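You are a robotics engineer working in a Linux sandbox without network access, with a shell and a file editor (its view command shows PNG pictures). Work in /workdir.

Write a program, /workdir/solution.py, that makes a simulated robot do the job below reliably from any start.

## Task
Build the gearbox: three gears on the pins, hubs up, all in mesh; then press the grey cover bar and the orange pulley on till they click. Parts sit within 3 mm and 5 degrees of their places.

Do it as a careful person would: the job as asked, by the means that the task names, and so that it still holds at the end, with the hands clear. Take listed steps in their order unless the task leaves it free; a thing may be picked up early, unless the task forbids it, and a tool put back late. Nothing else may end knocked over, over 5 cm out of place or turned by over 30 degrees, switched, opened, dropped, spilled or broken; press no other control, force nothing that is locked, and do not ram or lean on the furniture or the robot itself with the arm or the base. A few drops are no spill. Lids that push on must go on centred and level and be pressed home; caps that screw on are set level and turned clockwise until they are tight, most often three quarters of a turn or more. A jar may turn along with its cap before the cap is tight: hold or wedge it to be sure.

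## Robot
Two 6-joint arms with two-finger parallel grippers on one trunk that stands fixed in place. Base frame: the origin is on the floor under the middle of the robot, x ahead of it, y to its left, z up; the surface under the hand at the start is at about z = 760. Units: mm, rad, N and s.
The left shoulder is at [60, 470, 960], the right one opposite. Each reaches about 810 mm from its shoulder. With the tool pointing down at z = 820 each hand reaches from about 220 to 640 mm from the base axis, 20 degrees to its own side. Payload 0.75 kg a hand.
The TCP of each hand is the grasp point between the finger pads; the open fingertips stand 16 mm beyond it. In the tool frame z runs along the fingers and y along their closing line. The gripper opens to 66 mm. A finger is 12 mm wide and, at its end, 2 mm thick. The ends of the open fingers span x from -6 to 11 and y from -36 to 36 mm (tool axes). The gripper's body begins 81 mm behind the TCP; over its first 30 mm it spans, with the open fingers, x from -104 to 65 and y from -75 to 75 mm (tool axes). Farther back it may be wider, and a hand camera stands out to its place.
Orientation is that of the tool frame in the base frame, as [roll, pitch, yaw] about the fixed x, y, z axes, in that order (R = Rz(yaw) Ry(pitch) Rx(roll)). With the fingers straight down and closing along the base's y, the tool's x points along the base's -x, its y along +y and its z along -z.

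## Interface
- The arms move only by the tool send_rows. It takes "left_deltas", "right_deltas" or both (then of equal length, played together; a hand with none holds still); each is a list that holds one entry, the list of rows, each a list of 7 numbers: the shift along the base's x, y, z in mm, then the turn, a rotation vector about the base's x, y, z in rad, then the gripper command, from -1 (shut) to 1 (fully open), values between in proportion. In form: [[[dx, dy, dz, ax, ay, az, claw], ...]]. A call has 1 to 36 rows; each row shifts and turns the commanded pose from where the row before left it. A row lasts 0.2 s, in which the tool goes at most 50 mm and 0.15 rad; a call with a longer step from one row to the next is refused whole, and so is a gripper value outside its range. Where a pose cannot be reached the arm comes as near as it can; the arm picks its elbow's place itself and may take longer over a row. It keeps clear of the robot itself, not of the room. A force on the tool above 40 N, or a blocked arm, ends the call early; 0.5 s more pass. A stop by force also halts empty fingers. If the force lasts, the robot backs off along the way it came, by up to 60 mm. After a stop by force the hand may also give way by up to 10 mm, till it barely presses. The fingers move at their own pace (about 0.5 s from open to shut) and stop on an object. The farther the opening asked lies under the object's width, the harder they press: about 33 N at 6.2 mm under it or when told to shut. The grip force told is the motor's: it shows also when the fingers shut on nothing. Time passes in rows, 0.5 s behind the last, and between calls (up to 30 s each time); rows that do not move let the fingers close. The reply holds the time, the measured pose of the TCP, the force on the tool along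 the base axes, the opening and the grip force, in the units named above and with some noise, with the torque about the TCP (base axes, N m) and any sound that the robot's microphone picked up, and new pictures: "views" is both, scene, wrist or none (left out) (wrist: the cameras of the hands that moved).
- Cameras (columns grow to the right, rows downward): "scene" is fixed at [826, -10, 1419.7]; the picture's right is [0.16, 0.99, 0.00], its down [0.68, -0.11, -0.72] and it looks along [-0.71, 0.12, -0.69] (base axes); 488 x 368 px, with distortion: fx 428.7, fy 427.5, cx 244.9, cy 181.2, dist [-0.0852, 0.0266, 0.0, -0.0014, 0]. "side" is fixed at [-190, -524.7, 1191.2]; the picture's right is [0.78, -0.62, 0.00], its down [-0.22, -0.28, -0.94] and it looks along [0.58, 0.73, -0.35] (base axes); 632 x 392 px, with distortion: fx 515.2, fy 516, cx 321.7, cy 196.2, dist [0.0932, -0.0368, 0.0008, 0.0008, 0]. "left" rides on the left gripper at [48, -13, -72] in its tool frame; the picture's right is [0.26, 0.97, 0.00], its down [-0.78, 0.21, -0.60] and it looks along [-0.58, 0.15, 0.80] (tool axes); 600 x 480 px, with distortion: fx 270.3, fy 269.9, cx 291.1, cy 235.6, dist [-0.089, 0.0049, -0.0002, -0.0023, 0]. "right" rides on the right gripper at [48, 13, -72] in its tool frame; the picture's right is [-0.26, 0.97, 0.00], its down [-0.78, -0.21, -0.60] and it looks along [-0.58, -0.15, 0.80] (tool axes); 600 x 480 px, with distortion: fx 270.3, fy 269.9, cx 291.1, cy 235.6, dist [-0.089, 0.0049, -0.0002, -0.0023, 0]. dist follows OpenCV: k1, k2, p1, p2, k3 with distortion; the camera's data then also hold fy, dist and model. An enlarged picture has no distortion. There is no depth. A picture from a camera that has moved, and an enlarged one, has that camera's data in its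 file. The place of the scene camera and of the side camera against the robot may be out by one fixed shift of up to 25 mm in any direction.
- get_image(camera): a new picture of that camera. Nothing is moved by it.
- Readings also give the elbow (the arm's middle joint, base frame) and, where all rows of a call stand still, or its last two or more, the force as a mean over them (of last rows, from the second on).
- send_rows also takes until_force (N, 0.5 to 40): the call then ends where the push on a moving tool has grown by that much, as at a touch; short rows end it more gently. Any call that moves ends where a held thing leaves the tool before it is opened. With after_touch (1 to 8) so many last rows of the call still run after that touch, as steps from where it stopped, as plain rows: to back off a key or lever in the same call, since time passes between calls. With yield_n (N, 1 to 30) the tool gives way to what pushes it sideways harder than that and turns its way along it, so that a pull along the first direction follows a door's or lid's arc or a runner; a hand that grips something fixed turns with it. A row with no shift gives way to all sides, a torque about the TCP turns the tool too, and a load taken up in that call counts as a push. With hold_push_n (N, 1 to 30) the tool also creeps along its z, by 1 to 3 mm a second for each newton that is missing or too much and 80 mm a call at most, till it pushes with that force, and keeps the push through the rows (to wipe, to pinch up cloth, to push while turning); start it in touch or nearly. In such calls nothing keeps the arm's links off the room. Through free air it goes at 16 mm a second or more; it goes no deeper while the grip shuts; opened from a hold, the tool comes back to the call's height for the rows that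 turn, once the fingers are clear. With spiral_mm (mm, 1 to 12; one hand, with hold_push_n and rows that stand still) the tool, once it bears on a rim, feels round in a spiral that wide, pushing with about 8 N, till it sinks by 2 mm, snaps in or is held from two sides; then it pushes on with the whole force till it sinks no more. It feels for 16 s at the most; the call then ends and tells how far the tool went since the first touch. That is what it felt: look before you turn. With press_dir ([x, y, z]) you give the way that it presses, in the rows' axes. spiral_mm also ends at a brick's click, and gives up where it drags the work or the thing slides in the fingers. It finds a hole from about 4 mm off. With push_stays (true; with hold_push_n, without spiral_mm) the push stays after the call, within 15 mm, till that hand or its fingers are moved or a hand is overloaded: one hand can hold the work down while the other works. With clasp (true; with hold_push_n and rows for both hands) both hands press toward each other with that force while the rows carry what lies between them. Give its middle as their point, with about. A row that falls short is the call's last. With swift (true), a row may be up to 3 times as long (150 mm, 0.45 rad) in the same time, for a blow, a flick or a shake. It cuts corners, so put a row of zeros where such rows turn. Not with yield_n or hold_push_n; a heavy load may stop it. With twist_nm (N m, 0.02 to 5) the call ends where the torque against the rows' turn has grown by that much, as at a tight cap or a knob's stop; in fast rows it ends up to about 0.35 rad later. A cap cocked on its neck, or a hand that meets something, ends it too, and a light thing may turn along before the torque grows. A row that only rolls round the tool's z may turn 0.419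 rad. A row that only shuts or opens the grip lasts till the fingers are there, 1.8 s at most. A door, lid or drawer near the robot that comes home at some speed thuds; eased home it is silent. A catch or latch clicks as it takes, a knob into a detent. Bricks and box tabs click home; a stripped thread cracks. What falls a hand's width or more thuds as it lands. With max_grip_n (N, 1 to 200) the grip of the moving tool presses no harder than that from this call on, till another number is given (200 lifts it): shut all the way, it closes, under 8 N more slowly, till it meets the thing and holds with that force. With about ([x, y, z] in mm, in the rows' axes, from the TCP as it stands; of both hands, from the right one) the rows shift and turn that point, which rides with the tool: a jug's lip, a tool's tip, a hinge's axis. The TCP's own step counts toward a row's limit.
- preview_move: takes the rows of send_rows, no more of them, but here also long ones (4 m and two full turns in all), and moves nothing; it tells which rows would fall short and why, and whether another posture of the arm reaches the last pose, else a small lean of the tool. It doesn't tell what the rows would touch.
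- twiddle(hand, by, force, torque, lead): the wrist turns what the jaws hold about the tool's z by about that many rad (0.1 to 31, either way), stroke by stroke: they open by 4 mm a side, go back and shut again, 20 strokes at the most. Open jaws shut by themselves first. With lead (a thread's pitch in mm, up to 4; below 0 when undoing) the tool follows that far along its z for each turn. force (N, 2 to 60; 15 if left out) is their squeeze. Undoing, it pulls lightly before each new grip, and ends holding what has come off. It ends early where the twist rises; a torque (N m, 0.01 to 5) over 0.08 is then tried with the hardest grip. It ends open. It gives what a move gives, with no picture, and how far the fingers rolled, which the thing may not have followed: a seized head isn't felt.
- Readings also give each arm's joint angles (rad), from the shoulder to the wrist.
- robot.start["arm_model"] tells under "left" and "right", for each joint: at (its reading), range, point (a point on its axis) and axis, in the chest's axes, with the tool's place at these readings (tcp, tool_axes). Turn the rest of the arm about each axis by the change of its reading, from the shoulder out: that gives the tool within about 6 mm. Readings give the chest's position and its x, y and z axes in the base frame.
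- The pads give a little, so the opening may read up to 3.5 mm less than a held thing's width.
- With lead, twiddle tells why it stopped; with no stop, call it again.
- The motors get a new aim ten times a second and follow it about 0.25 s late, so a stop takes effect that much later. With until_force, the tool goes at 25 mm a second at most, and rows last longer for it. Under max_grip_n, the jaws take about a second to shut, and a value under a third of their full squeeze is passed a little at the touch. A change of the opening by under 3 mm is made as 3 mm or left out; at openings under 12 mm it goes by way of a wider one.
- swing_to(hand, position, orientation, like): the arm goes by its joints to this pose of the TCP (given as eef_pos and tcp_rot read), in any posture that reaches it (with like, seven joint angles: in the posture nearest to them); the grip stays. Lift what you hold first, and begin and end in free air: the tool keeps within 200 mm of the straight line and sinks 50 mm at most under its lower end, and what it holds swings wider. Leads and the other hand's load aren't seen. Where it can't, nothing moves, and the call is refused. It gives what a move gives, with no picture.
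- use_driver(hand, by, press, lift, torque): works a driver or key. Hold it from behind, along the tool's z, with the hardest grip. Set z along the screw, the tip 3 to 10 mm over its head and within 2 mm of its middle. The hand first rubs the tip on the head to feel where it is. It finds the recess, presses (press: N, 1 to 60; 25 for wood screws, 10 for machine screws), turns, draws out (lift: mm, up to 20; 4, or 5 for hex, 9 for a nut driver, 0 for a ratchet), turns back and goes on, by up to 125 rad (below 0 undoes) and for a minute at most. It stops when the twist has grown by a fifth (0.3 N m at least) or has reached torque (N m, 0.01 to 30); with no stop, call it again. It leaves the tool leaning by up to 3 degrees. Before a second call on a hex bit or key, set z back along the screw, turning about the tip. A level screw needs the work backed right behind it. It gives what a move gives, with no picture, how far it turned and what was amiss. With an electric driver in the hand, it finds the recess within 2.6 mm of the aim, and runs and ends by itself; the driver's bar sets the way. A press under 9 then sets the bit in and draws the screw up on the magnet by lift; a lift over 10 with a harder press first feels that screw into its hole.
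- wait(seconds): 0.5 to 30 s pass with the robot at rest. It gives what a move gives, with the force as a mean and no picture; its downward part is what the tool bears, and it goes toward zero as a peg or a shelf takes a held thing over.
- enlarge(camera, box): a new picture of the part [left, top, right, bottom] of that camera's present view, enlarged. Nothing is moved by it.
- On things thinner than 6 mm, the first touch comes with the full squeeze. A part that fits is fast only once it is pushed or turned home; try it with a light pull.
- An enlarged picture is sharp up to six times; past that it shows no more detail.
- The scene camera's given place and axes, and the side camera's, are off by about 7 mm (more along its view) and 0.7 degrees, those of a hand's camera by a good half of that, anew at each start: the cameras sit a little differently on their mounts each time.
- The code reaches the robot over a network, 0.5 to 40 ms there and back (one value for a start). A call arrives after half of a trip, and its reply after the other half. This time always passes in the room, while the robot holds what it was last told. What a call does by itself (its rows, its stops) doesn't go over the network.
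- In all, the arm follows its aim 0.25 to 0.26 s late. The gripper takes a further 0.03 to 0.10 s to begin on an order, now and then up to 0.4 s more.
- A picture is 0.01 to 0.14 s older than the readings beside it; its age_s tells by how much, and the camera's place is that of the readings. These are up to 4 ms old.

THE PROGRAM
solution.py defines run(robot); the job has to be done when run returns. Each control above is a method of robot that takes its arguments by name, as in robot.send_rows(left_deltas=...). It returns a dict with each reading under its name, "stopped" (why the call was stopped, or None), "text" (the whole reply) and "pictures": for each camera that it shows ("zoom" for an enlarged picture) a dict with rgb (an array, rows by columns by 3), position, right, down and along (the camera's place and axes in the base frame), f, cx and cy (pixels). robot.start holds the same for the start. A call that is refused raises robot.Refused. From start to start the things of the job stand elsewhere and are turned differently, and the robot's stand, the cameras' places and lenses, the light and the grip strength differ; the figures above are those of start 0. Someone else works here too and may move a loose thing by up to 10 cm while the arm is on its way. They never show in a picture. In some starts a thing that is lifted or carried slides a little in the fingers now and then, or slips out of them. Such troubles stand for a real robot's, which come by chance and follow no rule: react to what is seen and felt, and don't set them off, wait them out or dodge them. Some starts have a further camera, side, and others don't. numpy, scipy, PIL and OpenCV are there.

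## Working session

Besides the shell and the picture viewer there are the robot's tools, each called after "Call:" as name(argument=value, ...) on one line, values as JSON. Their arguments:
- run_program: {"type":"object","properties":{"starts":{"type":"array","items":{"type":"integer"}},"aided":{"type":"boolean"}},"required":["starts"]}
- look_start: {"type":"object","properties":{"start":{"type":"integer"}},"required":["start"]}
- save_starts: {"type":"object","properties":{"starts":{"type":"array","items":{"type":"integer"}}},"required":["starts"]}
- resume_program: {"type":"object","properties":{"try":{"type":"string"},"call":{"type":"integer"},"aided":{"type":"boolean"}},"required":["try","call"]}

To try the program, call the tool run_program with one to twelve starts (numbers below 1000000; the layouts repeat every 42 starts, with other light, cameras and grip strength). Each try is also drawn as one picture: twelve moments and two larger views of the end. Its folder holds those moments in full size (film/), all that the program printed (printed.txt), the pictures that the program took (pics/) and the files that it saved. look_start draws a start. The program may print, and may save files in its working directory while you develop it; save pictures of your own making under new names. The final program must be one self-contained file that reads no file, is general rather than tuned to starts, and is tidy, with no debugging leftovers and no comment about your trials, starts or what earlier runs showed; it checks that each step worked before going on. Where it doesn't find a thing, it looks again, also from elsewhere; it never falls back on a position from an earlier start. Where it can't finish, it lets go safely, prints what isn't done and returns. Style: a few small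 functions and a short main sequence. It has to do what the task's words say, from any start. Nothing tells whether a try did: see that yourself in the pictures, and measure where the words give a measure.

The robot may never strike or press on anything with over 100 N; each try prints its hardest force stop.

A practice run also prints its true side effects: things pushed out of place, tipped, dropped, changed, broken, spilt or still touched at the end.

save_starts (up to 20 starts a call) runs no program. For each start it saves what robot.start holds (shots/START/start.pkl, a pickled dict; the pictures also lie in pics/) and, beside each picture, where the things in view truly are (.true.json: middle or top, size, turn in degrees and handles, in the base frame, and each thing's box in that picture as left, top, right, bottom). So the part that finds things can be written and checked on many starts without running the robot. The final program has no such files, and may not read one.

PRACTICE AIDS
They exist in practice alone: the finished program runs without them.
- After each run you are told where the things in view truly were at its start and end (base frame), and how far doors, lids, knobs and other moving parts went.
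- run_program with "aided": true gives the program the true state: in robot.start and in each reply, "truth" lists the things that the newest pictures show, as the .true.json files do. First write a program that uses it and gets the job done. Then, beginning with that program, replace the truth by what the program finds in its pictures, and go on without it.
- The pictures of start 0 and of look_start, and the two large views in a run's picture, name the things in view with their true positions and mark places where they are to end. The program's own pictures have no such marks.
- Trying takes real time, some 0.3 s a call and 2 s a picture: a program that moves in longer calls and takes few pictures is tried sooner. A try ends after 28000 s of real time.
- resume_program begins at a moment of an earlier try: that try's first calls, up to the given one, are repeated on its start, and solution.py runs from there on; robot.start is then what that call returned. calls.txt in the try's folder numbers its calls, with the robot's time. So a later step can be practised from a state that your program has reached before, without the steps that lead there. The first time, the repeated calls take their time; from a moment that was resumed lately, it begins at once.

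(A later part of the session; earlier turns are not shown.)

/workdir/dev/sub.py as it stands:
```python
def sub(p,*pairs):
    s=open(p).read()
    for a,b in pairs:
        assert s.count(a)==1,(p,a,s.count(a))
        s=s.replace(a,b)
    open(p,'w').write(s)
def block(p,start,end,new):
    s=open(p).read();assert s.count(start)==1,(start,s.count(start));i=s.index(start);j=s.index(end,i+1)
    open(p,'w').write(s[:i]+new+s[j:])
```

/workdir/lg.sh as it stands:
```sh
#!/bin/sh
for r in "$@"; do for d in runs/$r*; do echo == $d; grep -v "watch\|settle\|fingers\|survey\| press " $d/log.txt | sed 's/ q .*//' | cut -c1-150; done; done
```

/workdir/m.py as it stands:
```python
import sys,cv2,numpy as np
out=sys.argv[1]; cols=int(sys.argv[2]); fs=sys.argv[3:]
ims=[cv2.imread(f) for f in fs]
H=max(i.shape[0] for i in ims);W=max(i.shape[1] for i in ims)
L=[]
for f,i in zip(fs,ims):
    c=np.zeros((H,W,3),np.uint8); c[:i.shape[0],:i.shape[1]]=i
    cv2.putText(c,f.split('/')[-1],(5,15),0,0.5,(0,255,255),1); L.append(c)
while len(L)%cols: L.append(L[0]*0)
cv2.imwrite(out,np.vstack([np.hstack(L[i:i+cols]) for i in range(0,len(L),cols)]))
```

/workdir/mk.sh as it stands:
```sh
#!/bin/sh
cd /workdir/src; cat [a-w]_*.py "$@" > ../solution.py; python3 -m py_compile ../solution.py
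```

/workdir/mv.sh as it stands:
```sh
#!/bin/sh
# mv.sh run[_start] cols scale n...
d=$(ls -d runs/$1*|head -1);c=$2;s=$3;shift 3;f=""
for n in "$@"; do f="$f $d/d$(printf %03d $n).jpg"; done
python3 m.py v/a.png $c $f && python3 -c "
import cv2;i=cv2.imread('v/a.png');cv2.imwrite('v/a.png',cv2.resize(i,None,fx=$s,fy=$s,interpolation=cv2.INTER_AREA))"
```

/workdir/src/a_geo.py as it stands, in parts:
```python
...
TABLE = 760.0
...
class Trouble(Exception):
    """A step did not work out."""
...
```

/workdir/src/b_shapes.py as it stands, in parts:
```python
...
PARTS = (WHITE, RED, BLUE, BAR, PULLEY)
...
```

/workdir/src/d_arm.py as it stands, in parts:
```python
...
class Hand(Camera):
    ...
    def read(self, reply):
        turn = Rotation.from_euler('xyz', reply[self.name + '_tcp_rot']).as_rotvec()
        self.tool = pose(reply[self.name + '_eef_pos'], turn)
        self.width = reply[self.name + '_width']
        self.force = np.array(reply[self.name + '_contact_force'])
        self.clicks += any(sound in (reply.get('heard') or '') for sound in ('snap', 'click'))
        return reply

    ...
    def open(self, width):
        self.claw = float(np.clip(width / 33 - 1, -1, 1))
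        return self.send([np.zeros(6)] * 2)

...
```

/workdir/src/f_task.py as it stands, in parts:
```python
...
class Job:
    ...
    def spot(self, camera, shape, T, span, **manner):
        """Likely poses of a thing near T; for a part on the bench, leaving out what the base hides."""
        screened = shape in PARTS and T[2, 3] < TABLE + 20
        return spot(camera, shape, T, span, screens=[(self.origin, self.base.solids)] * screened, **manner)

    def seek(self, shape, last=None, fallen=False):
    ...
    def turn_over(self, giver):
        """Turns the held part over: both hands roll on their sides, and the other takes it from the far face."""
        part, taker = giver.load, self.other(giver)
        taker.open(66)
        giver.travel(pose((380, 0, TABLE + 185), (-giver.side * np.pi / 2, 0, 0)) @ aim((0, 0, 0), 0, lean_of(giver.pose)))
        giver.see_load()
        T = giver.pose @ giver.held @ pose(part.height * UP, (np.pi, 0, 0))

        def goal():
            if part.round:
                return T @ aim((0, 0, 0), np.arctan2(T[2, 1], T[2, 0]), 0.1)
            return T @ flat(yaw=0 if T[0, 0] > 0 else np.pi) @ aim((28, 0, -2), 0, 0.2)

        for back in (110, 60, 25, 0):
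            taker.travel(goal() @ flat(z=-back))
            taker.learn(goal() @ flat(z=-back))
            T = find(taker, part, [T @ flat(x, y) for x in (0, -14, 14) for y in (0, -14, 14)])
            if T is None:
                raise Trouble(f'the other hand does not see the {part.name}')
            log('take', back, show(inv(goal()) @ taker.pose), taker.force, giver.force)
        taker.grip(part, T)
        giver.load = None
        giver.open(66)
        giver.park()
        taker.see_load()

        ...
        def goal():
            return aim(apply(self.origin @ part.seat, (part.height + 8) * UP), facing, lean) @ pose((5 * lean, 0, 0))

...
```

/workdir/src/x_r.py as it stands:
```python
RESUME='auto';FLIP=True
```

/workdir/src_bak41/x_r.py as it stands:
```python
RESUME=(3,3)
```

Call:
resume_program(try="042_start4", call=192, aided=true)

```text
start 4: the program crashed; ended at 352 s after 22 calls; force stops 0; side effects: none; picture: runs/051_start4/film.png
truly, at the start (base frame, mm): gearbox base middle [375.0, -24.0, 794.0], turned -88.0 degrees; white gear middle [319.0, -261.0, 768.0], turned 123.0 degrees; red gear middle [458.0, 176.0, 768.0], turned 175.0 degrees; blue gear middle [425.0, -180.0, 776.0], turned 87.0 degrees; cover bar middle [294.0, -101.0, 764.0], turned -86.0 degrees; pulley middle [298.0, 129.0, 766.0], turned 112.0 degrees; green practice board middle [495.0, -35.0, 774.0], turned -90.0 degrees; steel board holder middle [495.0, -35.0, 767.0], turned -90.0 degrees; soldering iron middle [561.0, -156.0, 799.0], turned -90.0 degrees; soldering iron rest middle [560.0, -140.0, 783.0], turned -90.0 degrees; test button middle [526.0, 138.0, 780.0], slid to -0.0 (shut 0.0, open 2.0); yellow battery tester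 middle [545.0, 155.0, 774.0], turned -94.0 degrees; white battery charger middle [620.0, 15.0, 777.0], turned -88.0 degrees; yellow bell button middle [552.0, 323.0, 779.0], slid to -0.0 (shut 0.0, open 2.0); servo dial middle [553.0, 369.0, 790.0], turned to 0.0 degrees (shut 0.0, open 180.0); yellow propeller middle [650.0, 270.0, 806.0], turned to -0.0 degrees (shut 0.0, open 360.0)
truly, at the end (base frame, mm): gearbox base middle [375.0, -25.0, 794.0], turned -88.0 degrees; white gear middle [374.0, 3.0, 800.0], turned 113.0 degrees; red gear middle [375.0, -26.0, 807.0], turned 161.0 degrees; blue gear middle [377.0, -59.0, 822.0], turned 98.0 degrees; cover bar middle [323.0, -10.0, 764.0], turned -85.0 degrees; pulley middle [298.0, 129.0, 766.0], turned 112.0 degrees; servo dial middle [553.0, 369.0, 790.0], turned to 0.0 degrees (shut 0.0, open 180.0); motor switch middle [543.0, 419.0, 782.0], slid to 0.0 (shut 0.0, open 12.0); yellow bell button middle [552.0, 323.0, 779.0], slid to -0.0 (shut 0.0, open 2.0); empty white reel middle [435.0, -595.0, 772.0], turned -70.0 degrees; soldering iron middle [561.0, -156.0, 799.0], turned -90.0 degrees; experiment board middle [600.0, 360.0, 780.0], turned -87.0 degrees; test button middle [526.0, 138.0, 780.0], slid to -0.0 (shut 0.0, open 2.0); yellow battery tester middle [545.0, 155.0, 774.0], turned -94.0 degrees; kitchen scale middle [610.0, -470.0, 769.0], turned -90.0 degrees; top desk drawer middle [385.0, -519.0, 618.0], slid to 0.0 (shut 0.0, open 360.0)
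truly, parts that move: test button slides from 0 (shut) to 2 (open) mm: -0 at the start, -0 to -0 on the way, -0 at the end; yellow bell button slides from 0 (shut) to 2 (open) mm: -0 at the start, -0 to -0 on the way, -0 at the end; servo dial turns from 0 (shut) to 180 (open) degrees: 0 at the start, 0 to 0 on the way, 0 at the end; yellow propeller turns from 0 (shut) to 360 (open) degrees: -0 at the start, -0 to -0 on the way, -0 at the end; motor switch slides from 0 (shut) to 12 (open) mm: 0 at the start, 0 to 0 on the way, 0 at the end; top desk drawer slides from 0 (shut) to 360 (open) mm: 0 at the start, 0 to 0 on the way, 0 at the end; board power switch slides from 0 (shut) to 12 (open) mm: 0 at the start, 0 to 0 on the way, 0 at the end
auto (3, 3, 3) []
Traceback (most recent call last):
  File "solution.py", line 1608, in run
    try:return _run(R())
               ~~~~^^^^^
  File "solution.py", line 1506, in run
    job.fit(left[0])
    ~~~~~~~^^^^^^^^^
  File "solution.py", line 1602, in <lambda>
    j.attempt=attempt;j.fit=lambda p:RESUME[1]<=PARTS.index(p)<=(RESUME+(9,))[2] and f(p)
                                                                                     ~^^^
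  File "solution.py", line 1481, in fit
    if self.attempt(part, clicks):
       ~~~~~~~~~~~~^^^^^^^^^^^^^^
  File "solution.py", line 1600, in attempt
    elif ASTRAY:j.survey();j.astray=p;j.loose.pop(p,0)
                ~~~~~~~~^^
  File "solution.py", line 1186, in survey
    return self.survey()
           ~~~~~~~~~~~^^
  File "solution.py", line 1188, in survey
    places = {part: self.seek(part, self.loose.get(part)) for part in PARTS if part not in away}
                    ~~~~~~~~~^^^^^^^^^^^^^^^^^^^^^^^^^^^^
  File "solution.py", line 1139, in seek
    guesses = self.spot(self.scene, shape, flat(400, 0, TABLE), (220, 400), plausible=plausible, fallen=fallen)
  File "solution.py", line 1131, in spot
    return spot(camera, shape, T, span, screens=[(self.origin, self.base.solids)] * screened, **manner)
                                                ~~~~~~~~~~~~~~~~~~~~~~~~~~~~~~~~~~^~~~~~~~~~
TypeError: can't multiply sequence by non-int of type 'numpy.bool'
```

```bash
cd /workdir && ./lg.sh 051
```

```text
== runs/051_start4
```

```bash
cd /workdir && python3 - <<'E'
exec(open('dev/sub.py').read())
sub('src/f_task.py',("""        screened = shape in PARTS and T[2, 3] < TABLE + 20
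        return spot(camera, shape, T, span, screens=[(self.origin, self.base.solids)] * screened, **manner)
""","""        screens = [(self.origin, self.base.solids)] if shape in PARTS and T[2, 3] < TABLE + 20 else []
        return spot(camera, shape, T, span, screens=screens, **manner)
"""))
E
./mk.sh x_dbg.py x_r.py
```

```text
(no output)
```

Call:
resume_program(try="042_start4", call=192, aided=true)

```text
start 4: the program ran to its end; ended at 712 s after 171 calls; force stops 0; side effects: none; picture: runs/052_start4/film.png
truly, at the start (base frame, mm): gearbox base middle [375.0, -24.0, 794.0], turned -88.0 degrees; white gear middle [319.0, -261.0, 768.0], turned 123.0 degrees; red gear middle [458.0, 176.0, 768.0], turned 175.0 degrees; blue gear middle [425.0, -180.0, 776.0], turned 87.0 degrees; cover bar middle [294.0, -101.0, 764.0], turned -86.0 degrees; pulley middle [298.0, 129.0, 766.0], turned 112.0 degrees; green practice board middle [495.0, -35.0, 774.0], turned -90.0 degrees; steel board holder middle [495.0, -35.0, 767.0], turned -90.0 degrees; soldering iron middle [561.0, -156.0, 799.0], turned -90.0 degrees; soldering iron rest middle [560.0, -140.0, 783.0], turned -90.0 degrees; test button middle [526.0, 138.0, 780.0], slid to -0.0 (shut 0.0, open 2.0); yellow battery tester middle [545.0, 155.0, 774.0], turned -94.0 degrees; white battery charger middle [620.0, 15.0, 777.0], turned -88.0 degrees; yellow bell button middle [552.0, 323.0, 779.0], slid to -0.0 (shut 0.0, open 2.0); servo dial middle [553.0, 369.0, 790.0], turned to 0.0 degrees (shut 0.0, open 180.0); yellow propeller middle [650.0, 270.0, 806.0], turned to -0.0 degrees (shut 0.0, open 360.0)
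truly, at the end (base frame, mm): gearbox base middle [375.0, -24.0, 794.0], turned -88.0 degrees; white gear middle [374.0, 3.0, 800.0], turned 113.0 degrees; red gear middle [375.0, -26.0, 807.0], turned 161.0 degrees; blue gear middle [377.0, -59.0, 822.0], turned 98.0 degrees; cover bar middle [375.0, -24.0, 821.0], turned -88.0 degrees; pulley middle [298.0, 129.0, 766.0], turned 112.0 degrees; servo dial middle [553.0, 369.0, 790.0], turned to 0.0 degrees (shut 0.0, open 180.0); motor switch middle [543.0, 419.0, 782.0], slid to 0.0 (shut 0.0, open 12.0); board power switch middle [541.0, 457.0, 782.0], slid to 0.0 (shut 0.0, open 12.0); yellow bell button middle [552.0, 323.0, 779.0], slid to -0.0 (shut 0.0, open 2.0); empty white reel middle [435.0, -595.0, 772.0], turned -70.0 degrees; kitchen scale tare button middle [524.0, -525.0, 779.0], slid to -0.0 (shut 0.0, open 2.0); soldering iron middle [561.0, -156.0, 799.0], turned -90.0 degrees; experiment board middle [600.0, 360.0, 780.0], turned -87.0 degrees; test button middle [526.0, 138.0, 780.0], slid to -0.0 (shut 0.0, open 2.0); yellow battery tester middle [545.0, 155.0, 774.0], turned -94.0 degrees
truly, parts that move: test button slides from 0 (shut) to 2 (open) mm: -0 at the start, -0 to -0 on the way, -0 at the end; yellow bell button slides from 0 (shut) to 2 (open) mm: -0 at the start, -0 to -0 on the way, -0 at the end; servo dial turns from 0 (shut) to 180 (open) degrees: 0 at the start, 0 to 0 on the way, 0 at the end; yellow propeller turns from 0 (shut) to 360 (open) degrees: -0 at the start, -0 to -0 on the way, -0 at the end; motor switch slides from 0 (shut) to 12 (open) mm: 0 at the start, 0 to 0 on the way, 0 at the end; top desk drawer slides from 0 (shut) to 360 (open) mm: 0 at the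 start, 0 to 0 on the way, 0 at the end; board power switch slides from 0 (shut) to 12 (open) mm: 0 at the start, 0 to 0 on the way, 0 at the end; tester contact spring slides from 0 (shut) to 2 (open) mm: -0 at the start, -0 to -0 on the way, -0 at the end
auto (3, 3, 3) []
c160 #117 heard: snap
```

```bash
cd /workdir && ./lg.sh 052
```

```text
== runs/052_start4
c48 #43 fallen None
c64 #69 found cover bar [323.02 -18.44 760.83] [ -0.17  -0.46 -84.08] [323.02 -18.44 760.  ] [  0.     0.   -84.08]
c64 #69 hold inf
c64 #69 drag [-65.   0.   0.] 39.583333333333336 0.7789008093623124
c64 #69 plan cover bar right 0.4 -1.0 0
c94 #82 fallen [274.86 -25.16 766.5 ] [ -1.07   0.3  -84.38]
c100 #87 found cover bar [274.46 -20.18 760.11] [ -0.22  -0.75 -84.62] [274.46 -20.18 760.  ] [  0.     0.   -84.62]
c100 #87 plan cover bar right 0.1 0.5 40
c148 #114 placed cover bar [ 0.   -0.03 -0.02] [0.05 0.06 0.09]
c160 #117 heard heard: snap
```

```bash
cd /workdir && tail -2 runs/052_start4/calls.txt; grep -n "snap" runs/041_start12/log.txt | head
```

```text
362 708.1 s send_rows
363 711.6 s send_rows
75:c260 #130 heard heard: snap q 
100:c336 #161 heard heard: snap q 
```

Call:
resume_program(try="052_start4", call=362, aided=true)

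```text
start 4: the program ran to its end; ended at 944 s after 133 calls; force stops 0; side effects: none; picture: runs/053_start4/film.png
truly, at the start (base frame, mm): gearbox base middle [375.0, -24.0, 794.0], turned -88.0 degrees; white gear middle [319.0, -261.0, 768.0], turned 123.0 degrees; red gear middle [458.0, 176.0, 768.0], turned 175.0 degrees; blue gear middle [425.0, -180.0, 776.0], turned 87.0 degrees; cover bar middle [294.0, -101.0, 764.0], turned -86.0 degrees; pulley middle [298.0, 129.0, 766.0], turned 112.0 degrees; green practice board middle [495.0, -35.0, 774.0], turned -90.0 degrees; steel board holder middle [495.0, -35.0, 767.0], turned -90.0 degrees; soldering iron middle [561.0, -156.0, 799.0], turned -90.0 degrees; soldering iron rest middle [560.0, -140.0, 783.0], turned -90.0 degrees; test button middle [526.0, 138.0, 780.0], slid to -0.0 (shut 0.0, open 2.0); yellow battery tester middle [545.0, 155.0, 774.0], turned -94.0 degrees; white battery charger middle [620.0, 15.0, 777.0], turned -88.0 degrees; yellow bell button middle [552.0, 323.0, 779.0], slid to -0.0 (shut 0.0, open 2.0); servo dial middle [553.0, 369.0, 790.0], turned to 0.0 degrees (shut 0.0, open 180.0); yellow propeller middle [650.0, 270.0, 806.0], turned to -0.0 degrees (shut 0.0, open 360.0)
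truly, at the end (base frame, mm): gearbox base middle [375.0, -24.0, 794.0], turned -88.0 degrees; white gear middle [374.0, 4.0, 800.0], turned 113.0 degrees; red gear middle [375.0, -26.0, 807.0], turned 161.0 degrees; blue gear middle [376.0, -58.0, 822.0], turned 97.0 degrees; cover bar middle [375.0, -24.0, 821.0], turned -88.0 degrees; pulley middle [376.0, -58.0, 832.0], turned 97.0 degrees; servo dial middle [553.0, 369.0, 790.0], turned to 0.0 degrees (shut 0.0, open 180.0); motor switch middle [543.0, 419.0, 782.0], slid to 0.0 (shut 0.0, open 12.0); board power switch middle [541.0, 457.0, 782.0], slid to 0.0 (shut 0.0, open 12.0); yellow bell button middle [552.0, 323.0, 779.0], slid to -0.0 (shut 0.0, open 2.0); empty white reel middle [435.0, -595.0, 772.0], turned -70.0 degrees; kitchen scale tare button middle [524.0, -525.0, 779.0], slid to -0.0 (shut 0.0, open 2.0); tester contact spring middle [521.0, 182.0, 785.0], slid to -0.0 (shut 0.0, open 2.0); soldering iron middle [561.0, -156.0, 799.0], turned -90.0 degrees; experiment board middle [600.0, 360.0, 780.0], turned -87.0 degrees; test button middle [526.0, 138.0, 780.0], slid to -0.0 (shut 0.0, open 2.0)
truly, parts that move: test button slides from 0 (shut) to 2 (open) mm: -0 at the start, -0 to -0 on the way, -0 at the end; yellow bell button slides from 0 (shut) to 2 (open) mm: -0 at the start, -0 to -0 on the way, -0 at the end; servo dial turns from 0 (shut) to 180 (open) degrees: 0 at the start, 0 to 0 on the way, 0 at the end; yellow propeller turns from 0 (shut) to 360 (open) degrees: -0 at the start, -0 to -0 on the way, -0 at the end; motor switch slides from 0 (shut) to 12 (open) mm: 0 at the start, 0 to 0 on the way, 0 at the end; spray head slides from 0 (shut) to 5 (open) mm: -0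 at the start, -0 to -0 on the way, -0 at the end; kitchen scale tare button slides from 0 (shut) to 2 (open) mm: -0 at the start, -0 to -0 on the way, -0 at the end; board power switch slides from 0 (shut) to 12 (open) mm: 0 at the start, 0 to 0 on the way, 0 at the end
auto (4, 4, 4) []
c53 #18 the pulley is not where it was
c54 #18 the pulley is not in the hand
c123 #55 heard: snap
```

```bash
cd /workdir && ./lg.sh 053
```

```text
== runs/053_start4
c23 #6 plan pulley left 0.5 -1.0 50
c43 #14 take 110 [-15.04 -14.61 -86.76] [-0.98  2.04  2.01] [-4.  -2.1  3. ] [ 0.2 -0.3  2.8]
c45 #15 take 60 [ -5.13   0.86 -59.99] [-1.28  3.19 -0.05] [-2.7 -2.5  3.8] [ 0.2 -0.3  2.8]
c47 #16 take 25 [  0.6    1.54 -25.06] [ 0.9  -3.55 -0.34] [-3.4 -3.5  5. ] [ 0.2 -0.3  2.8]
c49 #17 take 0 [12.07 -0.04 -3.5 ] [0.54 1.   0.76] [-1.9 -1.3 -5.7] [ 0.2 -0.3  2.8]
c51 #17 said stopped in row 2 (right hand): the held thing left the tool
c53 #18 trouble: the pulley is not where it was
c54 #18 trouble: the pulley is not in the hand
c63 #22 fallen [510.04  50.35 758.89] [-0.37  0.68 -0.02]
c68 #31 found pulley [510.48  62.52 755.78] [-1.57  0.37 35.13] [510.48  62.52 760.  ] [ 0.    0.   35.13]
c68 #31 plan pulley left 0.5 -0.5 50
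c112 #52 placed pulley [ 0.12 -0.78  2.  ] [-0.21 -0.13  0.  ]
c123 #55 heard heard: snap
```

```bash
cd /workdir && grep "watch" runs/053_start4/log.txt | tail -3 | cut -c1-170; ./mv.sh 053 3 0.6 13 14 15 16 17 18; grep "take" runs/03[34]*/log.txt | cut -c1-150
```

```text
c97 #45 watch rel [-0.7  0.3 20.8] [-0.5  0.7] yaw 133.3 F [ 1.2 -1.8  2.1] true [-0.1 -0.2 20. ] 1 q 0.95 0.82
c100 #47 watch rel [-1.  -0.8  7.8] [-1.1  0.3] yaw 133.1 F [ 2.6 -1.8  1.8] true [-0.6 -1.   7. ] 2 q 0.93 0.77
c103 #49 watch rel [-0.4 -0.9  2. ] [-1.3  0.1] yaw 133.0 F [ 1.  -2.1  5.2] true [ 0.7 -0.7  1. ] 2 q 0.94 0.83
runs/034_start30/log.txt:c81 #18 take 110 [ -1.43  -1.99 -96.57] [ 0.91  2.41 -1.44] [-4.2 -2.   2. ] [ 1.8 -0.4  3.4] q 0.93 0.89 0.86
runs/034_start30/log.txt:c83 #19 take 60 [ -4.22  -1.26 -61.44] [-0.31  0.05 -0.11] [-4.9 -3.3  4. ] [ 1.8 -0.4  3.4] q 0.88
runs/034_start30/log.txt:c85 #20 take 25 [ -3.14  -0.91 -26.57] [ 0.37  0.04 -0.8 ] [-3.9 -3.8  2.5] [ 1.8 -0.4  3.4] q 0.76
runs/034_start30/log.txt:c87 #21 take 0 [-2.89 -0.72 -0.2 ] [ 1.21 -0.03  0.11] [-5.5 -5.   2.8] [ 1.8 -0.4  3.4] q 0.81
```

View /workdir/v/a.png

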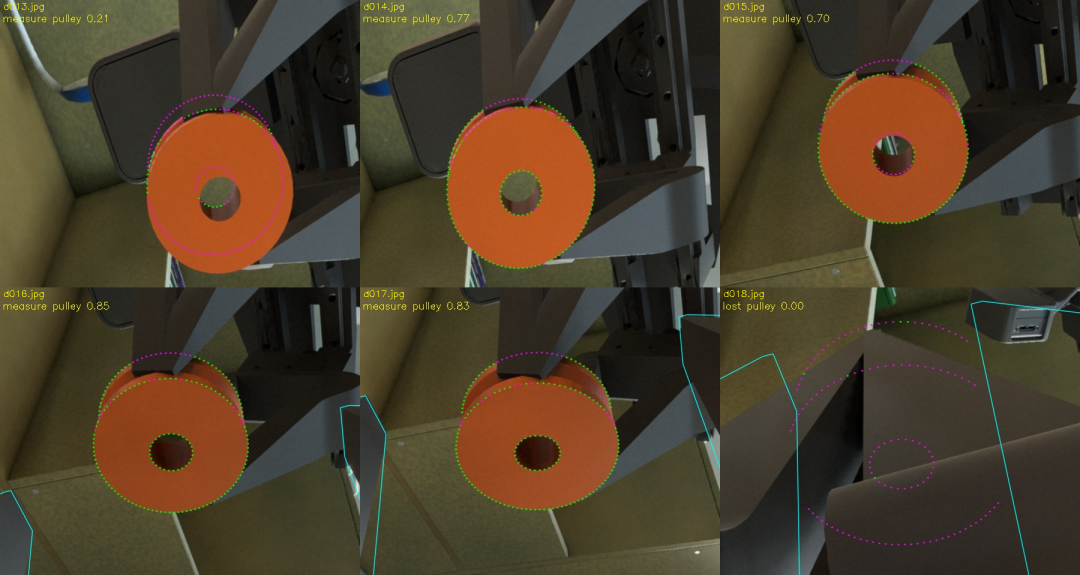

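```bash
cd /workdir && python3 - <<'E'
exec(open('dev/sub.py').read())
sub('src/f_task.py',("for back in (110, 60, 25, 0):","for back in (110, 60, 25, 0, 0, 0, 0, 0):"),
("""taker.force, giver.force)
""","""taker.force, giver.force)
            if (abs(inv(goal()) @ taker.pose)[:3, 3] < 3.5).all():
                break
        else:
            raise Trouble(f'the {taker.name} hand does not settle')
"""))
E
./mk.sh x_dbg.py x_r.py
```

```text
(no output)
```

Call:
resume_program(try="052_start4", call=362, aided=true)

```text
start 4: the program ran to its end; ended at 1165 s after 250 calls; force stops 0; side effects: none; picture: runs/054_start4/film.png
truly, at the start (base frame, mm): gearbox base middle [375.0, -24.0, 794.0], turned -88.0 degrees; white gear middle [319.0, -261.0, 768.0], turned 123.0 degrees; red gear middle [458.0, 176.0, 768.0], turned 175.0 degrees; blue gear middle [425.0, -180.0, 776.0], turned 87.0 degrees; cover bar middle [294.0, -101.0, 764.0], turned -86.0 degrees; pulley middle [298.0, 129.0, 766.0], turned 112.0 degrees; green practice board middle [495.0, -35.0, 774.0], turned -90.0 degrees; steel board holder middle [495.0, -35.0, 767.0], turned -90.0 degrees; soldering iron middle [561.0, -156.0, 799.0], turned -90.0 degrees; soldering iron rest middle [560.0, -140.0, 783.0], turned -90.0 degrees; test button middle [526.0, 138.0, 780.0], slid to -0.0 (shut 0.0, open 2.0); yellow battery tester middle [545.0, 155.0, 774.0], turned -94.0 degrees; white battery charger middle [620.0, 15.0, 777.0], turned -88.0 degrees; yellow bell button middle [552.0, 323.0, 779.0], slid to -0.0 (shut 0.0, open 2.0); servo dial middle [553.0, 369.0, 790.0], turned to 0.0 degrees (shut 0.0, open 180.0); yellow propeller middle [650.0, 270.0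, 806.0], turned to -0.0 degrees (shut 0.0, open 360.0)
truly, at the end (base frame, mm): gearbox base middle [374.0, -27.0, 794.0], turned -89.0 degrees; white gear middle [374.0, 1.0, 800.0], turned 112.0 degrees; red gear middle [374.0, -27.0, 807.0], turned 160.0 degrees; blue gear middle [375.0, -61.0, 822.0], turned 95.0 degrees; cover bar middle [374.0, -27.0, 821.0], turned -89.0 degrees; pulley middle [375.0, -61.0, 832.0], turned -155.0 degrees; servo dial middle [553.0, 369.0, 790.0], turned to 0.0 degrees (shut 0.0, open 180.0); motor switch middle [543.0, 419.0, 782.0], slid to 0.0 (shut 0.0, open 12.0); empty white reel middle [435.0, -595.0, 772.0], turned -70.0 degrees; board power switch middle [541.0, 457.0, 782.0], slid to 0.0 (shut 0.0, open 12.0); yellow bell button middle [552.0, 323.0, 779.0], slid to -0.0 (shut 0.0, open 2.0); soldering iron middle [561.0, -156.0, 799.0], turned -90.0 degrees; experiment board middle [600.0, 360.0, 780.0], turned -87.0 degrees; test button middle [526.0, 138.0, 780.0], slid to -0.0 (shut 0.0, open 2.0); yellow battery tester middle [545.0, 155.0, 774.0], turned -94.0 degrees; kitchen scale middle [610.0, -470.0, 769.0], turned -90.0 degrees
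truly, parts that move: test button slides from 0 (shut) to 2 (open) mm: -0 at the start, -0 to -0 on the way, -0 at the end; yellow bell button slides from 0 (shut) to 2 (open) mm: -0 at the start, -0 to -0 on the way, -0 at the end; servo dial turns from 0 (shut) to 180 (open) degrees: 0 at the start, 0 to 0 on the way, 0 at the end; yellow propeller turns from 0 (shut) to 360 (open) degrees: -0 at the start, -0 to -0 on the way, -0 at the end; motor switch slides from 0 (shut) to 12 (open) mm: 0 at the start, 0 to 0 on the way, 0 at the end; board power switch slides from 0 (shut) to 12 (open) mm: 0 at the start, 0 to 0 on the way, 0 at the end; spray head slides from 0 (shut) to 5 (open) mm: -0 at the start, -0 to -0 on the way, -0 at the end
auto (4, 4, 4) []
flipped 57 179
c185 #66 the pulley does not click
c240 #90 heard: snap
```

```bash
cd /workdir && ./lg.sh 054; grep "watch" runs/054_start4/log.txt | cut -c1-170 | sed 's/.*true//' | cut -c1-25 | tr '\n' ' '
```

```text
== runs/054_start4
c20 #6 plan pulley left 0.5 -1.0 50
c40 #14 take 110 [-16.94 -14.89 -86.91] [-0.8   3.33  2.02] [-4.7 -1.7  2.9] [ 1.5 -0.2  3.2]
c42 #15 take 60 [ -4.93   0.85 -60.17] [-1.29  2.06 -0.19] [-1.2 -1.9  4.5] [ 1.5 -0.2  3.2]
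c44 #16 take 25 [ -1.56   1.16 -25.83] [-0.46  1.03 -0.2 ] [-3.2 -2.7  3.7] [ 1.5 -0.2  3.2]
c46 #17 take 0 [-1.09  0.58 -0.4 ] [ 1.43 -4.17 -0.17] [-4.2 -4.4  4.7] [ 1.5 -0.2  3.2]
c50 #18 lay 0.0 0.18 2.4
c54 #18 down [ 324.18 -193.84  762.45] [   0.63   -0.13 -156.99] [-9.3 -7.5 25.8]
c62 #20 plan pulley right 0.0 0.0 50
c100 #38 placed pulley [0.   0.06 0.44] [-0.15 -0.03  0.  ]
c138 #44 plan pulley right 0.0 0.5 50
c160 #54 take 110 [ -2.46 -14.26 -95.87] [ 0.89  2.88 -0.32] [-4.6  3.2  3.4] [ 3.6  1.9 -0.5]
c170 #63 take 60 [ -2.4    3.74 -60.28] [0.65 2.14 0.58] [-4.2  3.7  3.1] [ 3.6  1.9 -0.5]
c172 #64 take 25 [  0.43   1.83 -26.62] [-0.87 -1.18  0.18] [-5.   3.4  3.5] [ 3.6  1.9 -0.5]
c174 #65 take 0 [ 1.72  1.79 -1.2 ] [-0.27 -0.21  0.22] [-3.8  4.7  2.9] [ 3.6  1.9 -0.5]
c178 #66 lay 0.0 0.1 3.0
c182 #66 down [266.56  -1.58 760.19] [ -0.05   0.65 135.36] [ 0.7  0.8 11.6]
c185 #66 trouble: the pulley does not click
c190 #68 plan pulley right 0.0 1.5 50
c229 #87 placed pulley [ 0.16 -0.54  1.75] [-0.17 -0.01  0.  ]
c240 #90 heard heard: snap
 [ 0.7  0.7 37. ] 180 q 0  [ 1.3 -0.1 26. ] 180 q 0  [-0.1  0.1 19. ] 179 q 0  [-0.9 -0.4  8. ] 180 q 0  [-0.1  0.1  0. ] 180 q 0  [ 2.7  1.4 34. ] 2 q 0.9  [ 2.7  1.4 28. ] 3 q 0.9  [ 0.5  1.1 20. ] 0 q 0.9  [-0.4  0.5  6. ] 0 q 0.9  [-0.4  0.5  1. ] 0 q 0.9 
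```

```bash
cd /workdir && ./mk.sh x_dbg.py && cp -r src src_bak54
```

```text
(no output)
```

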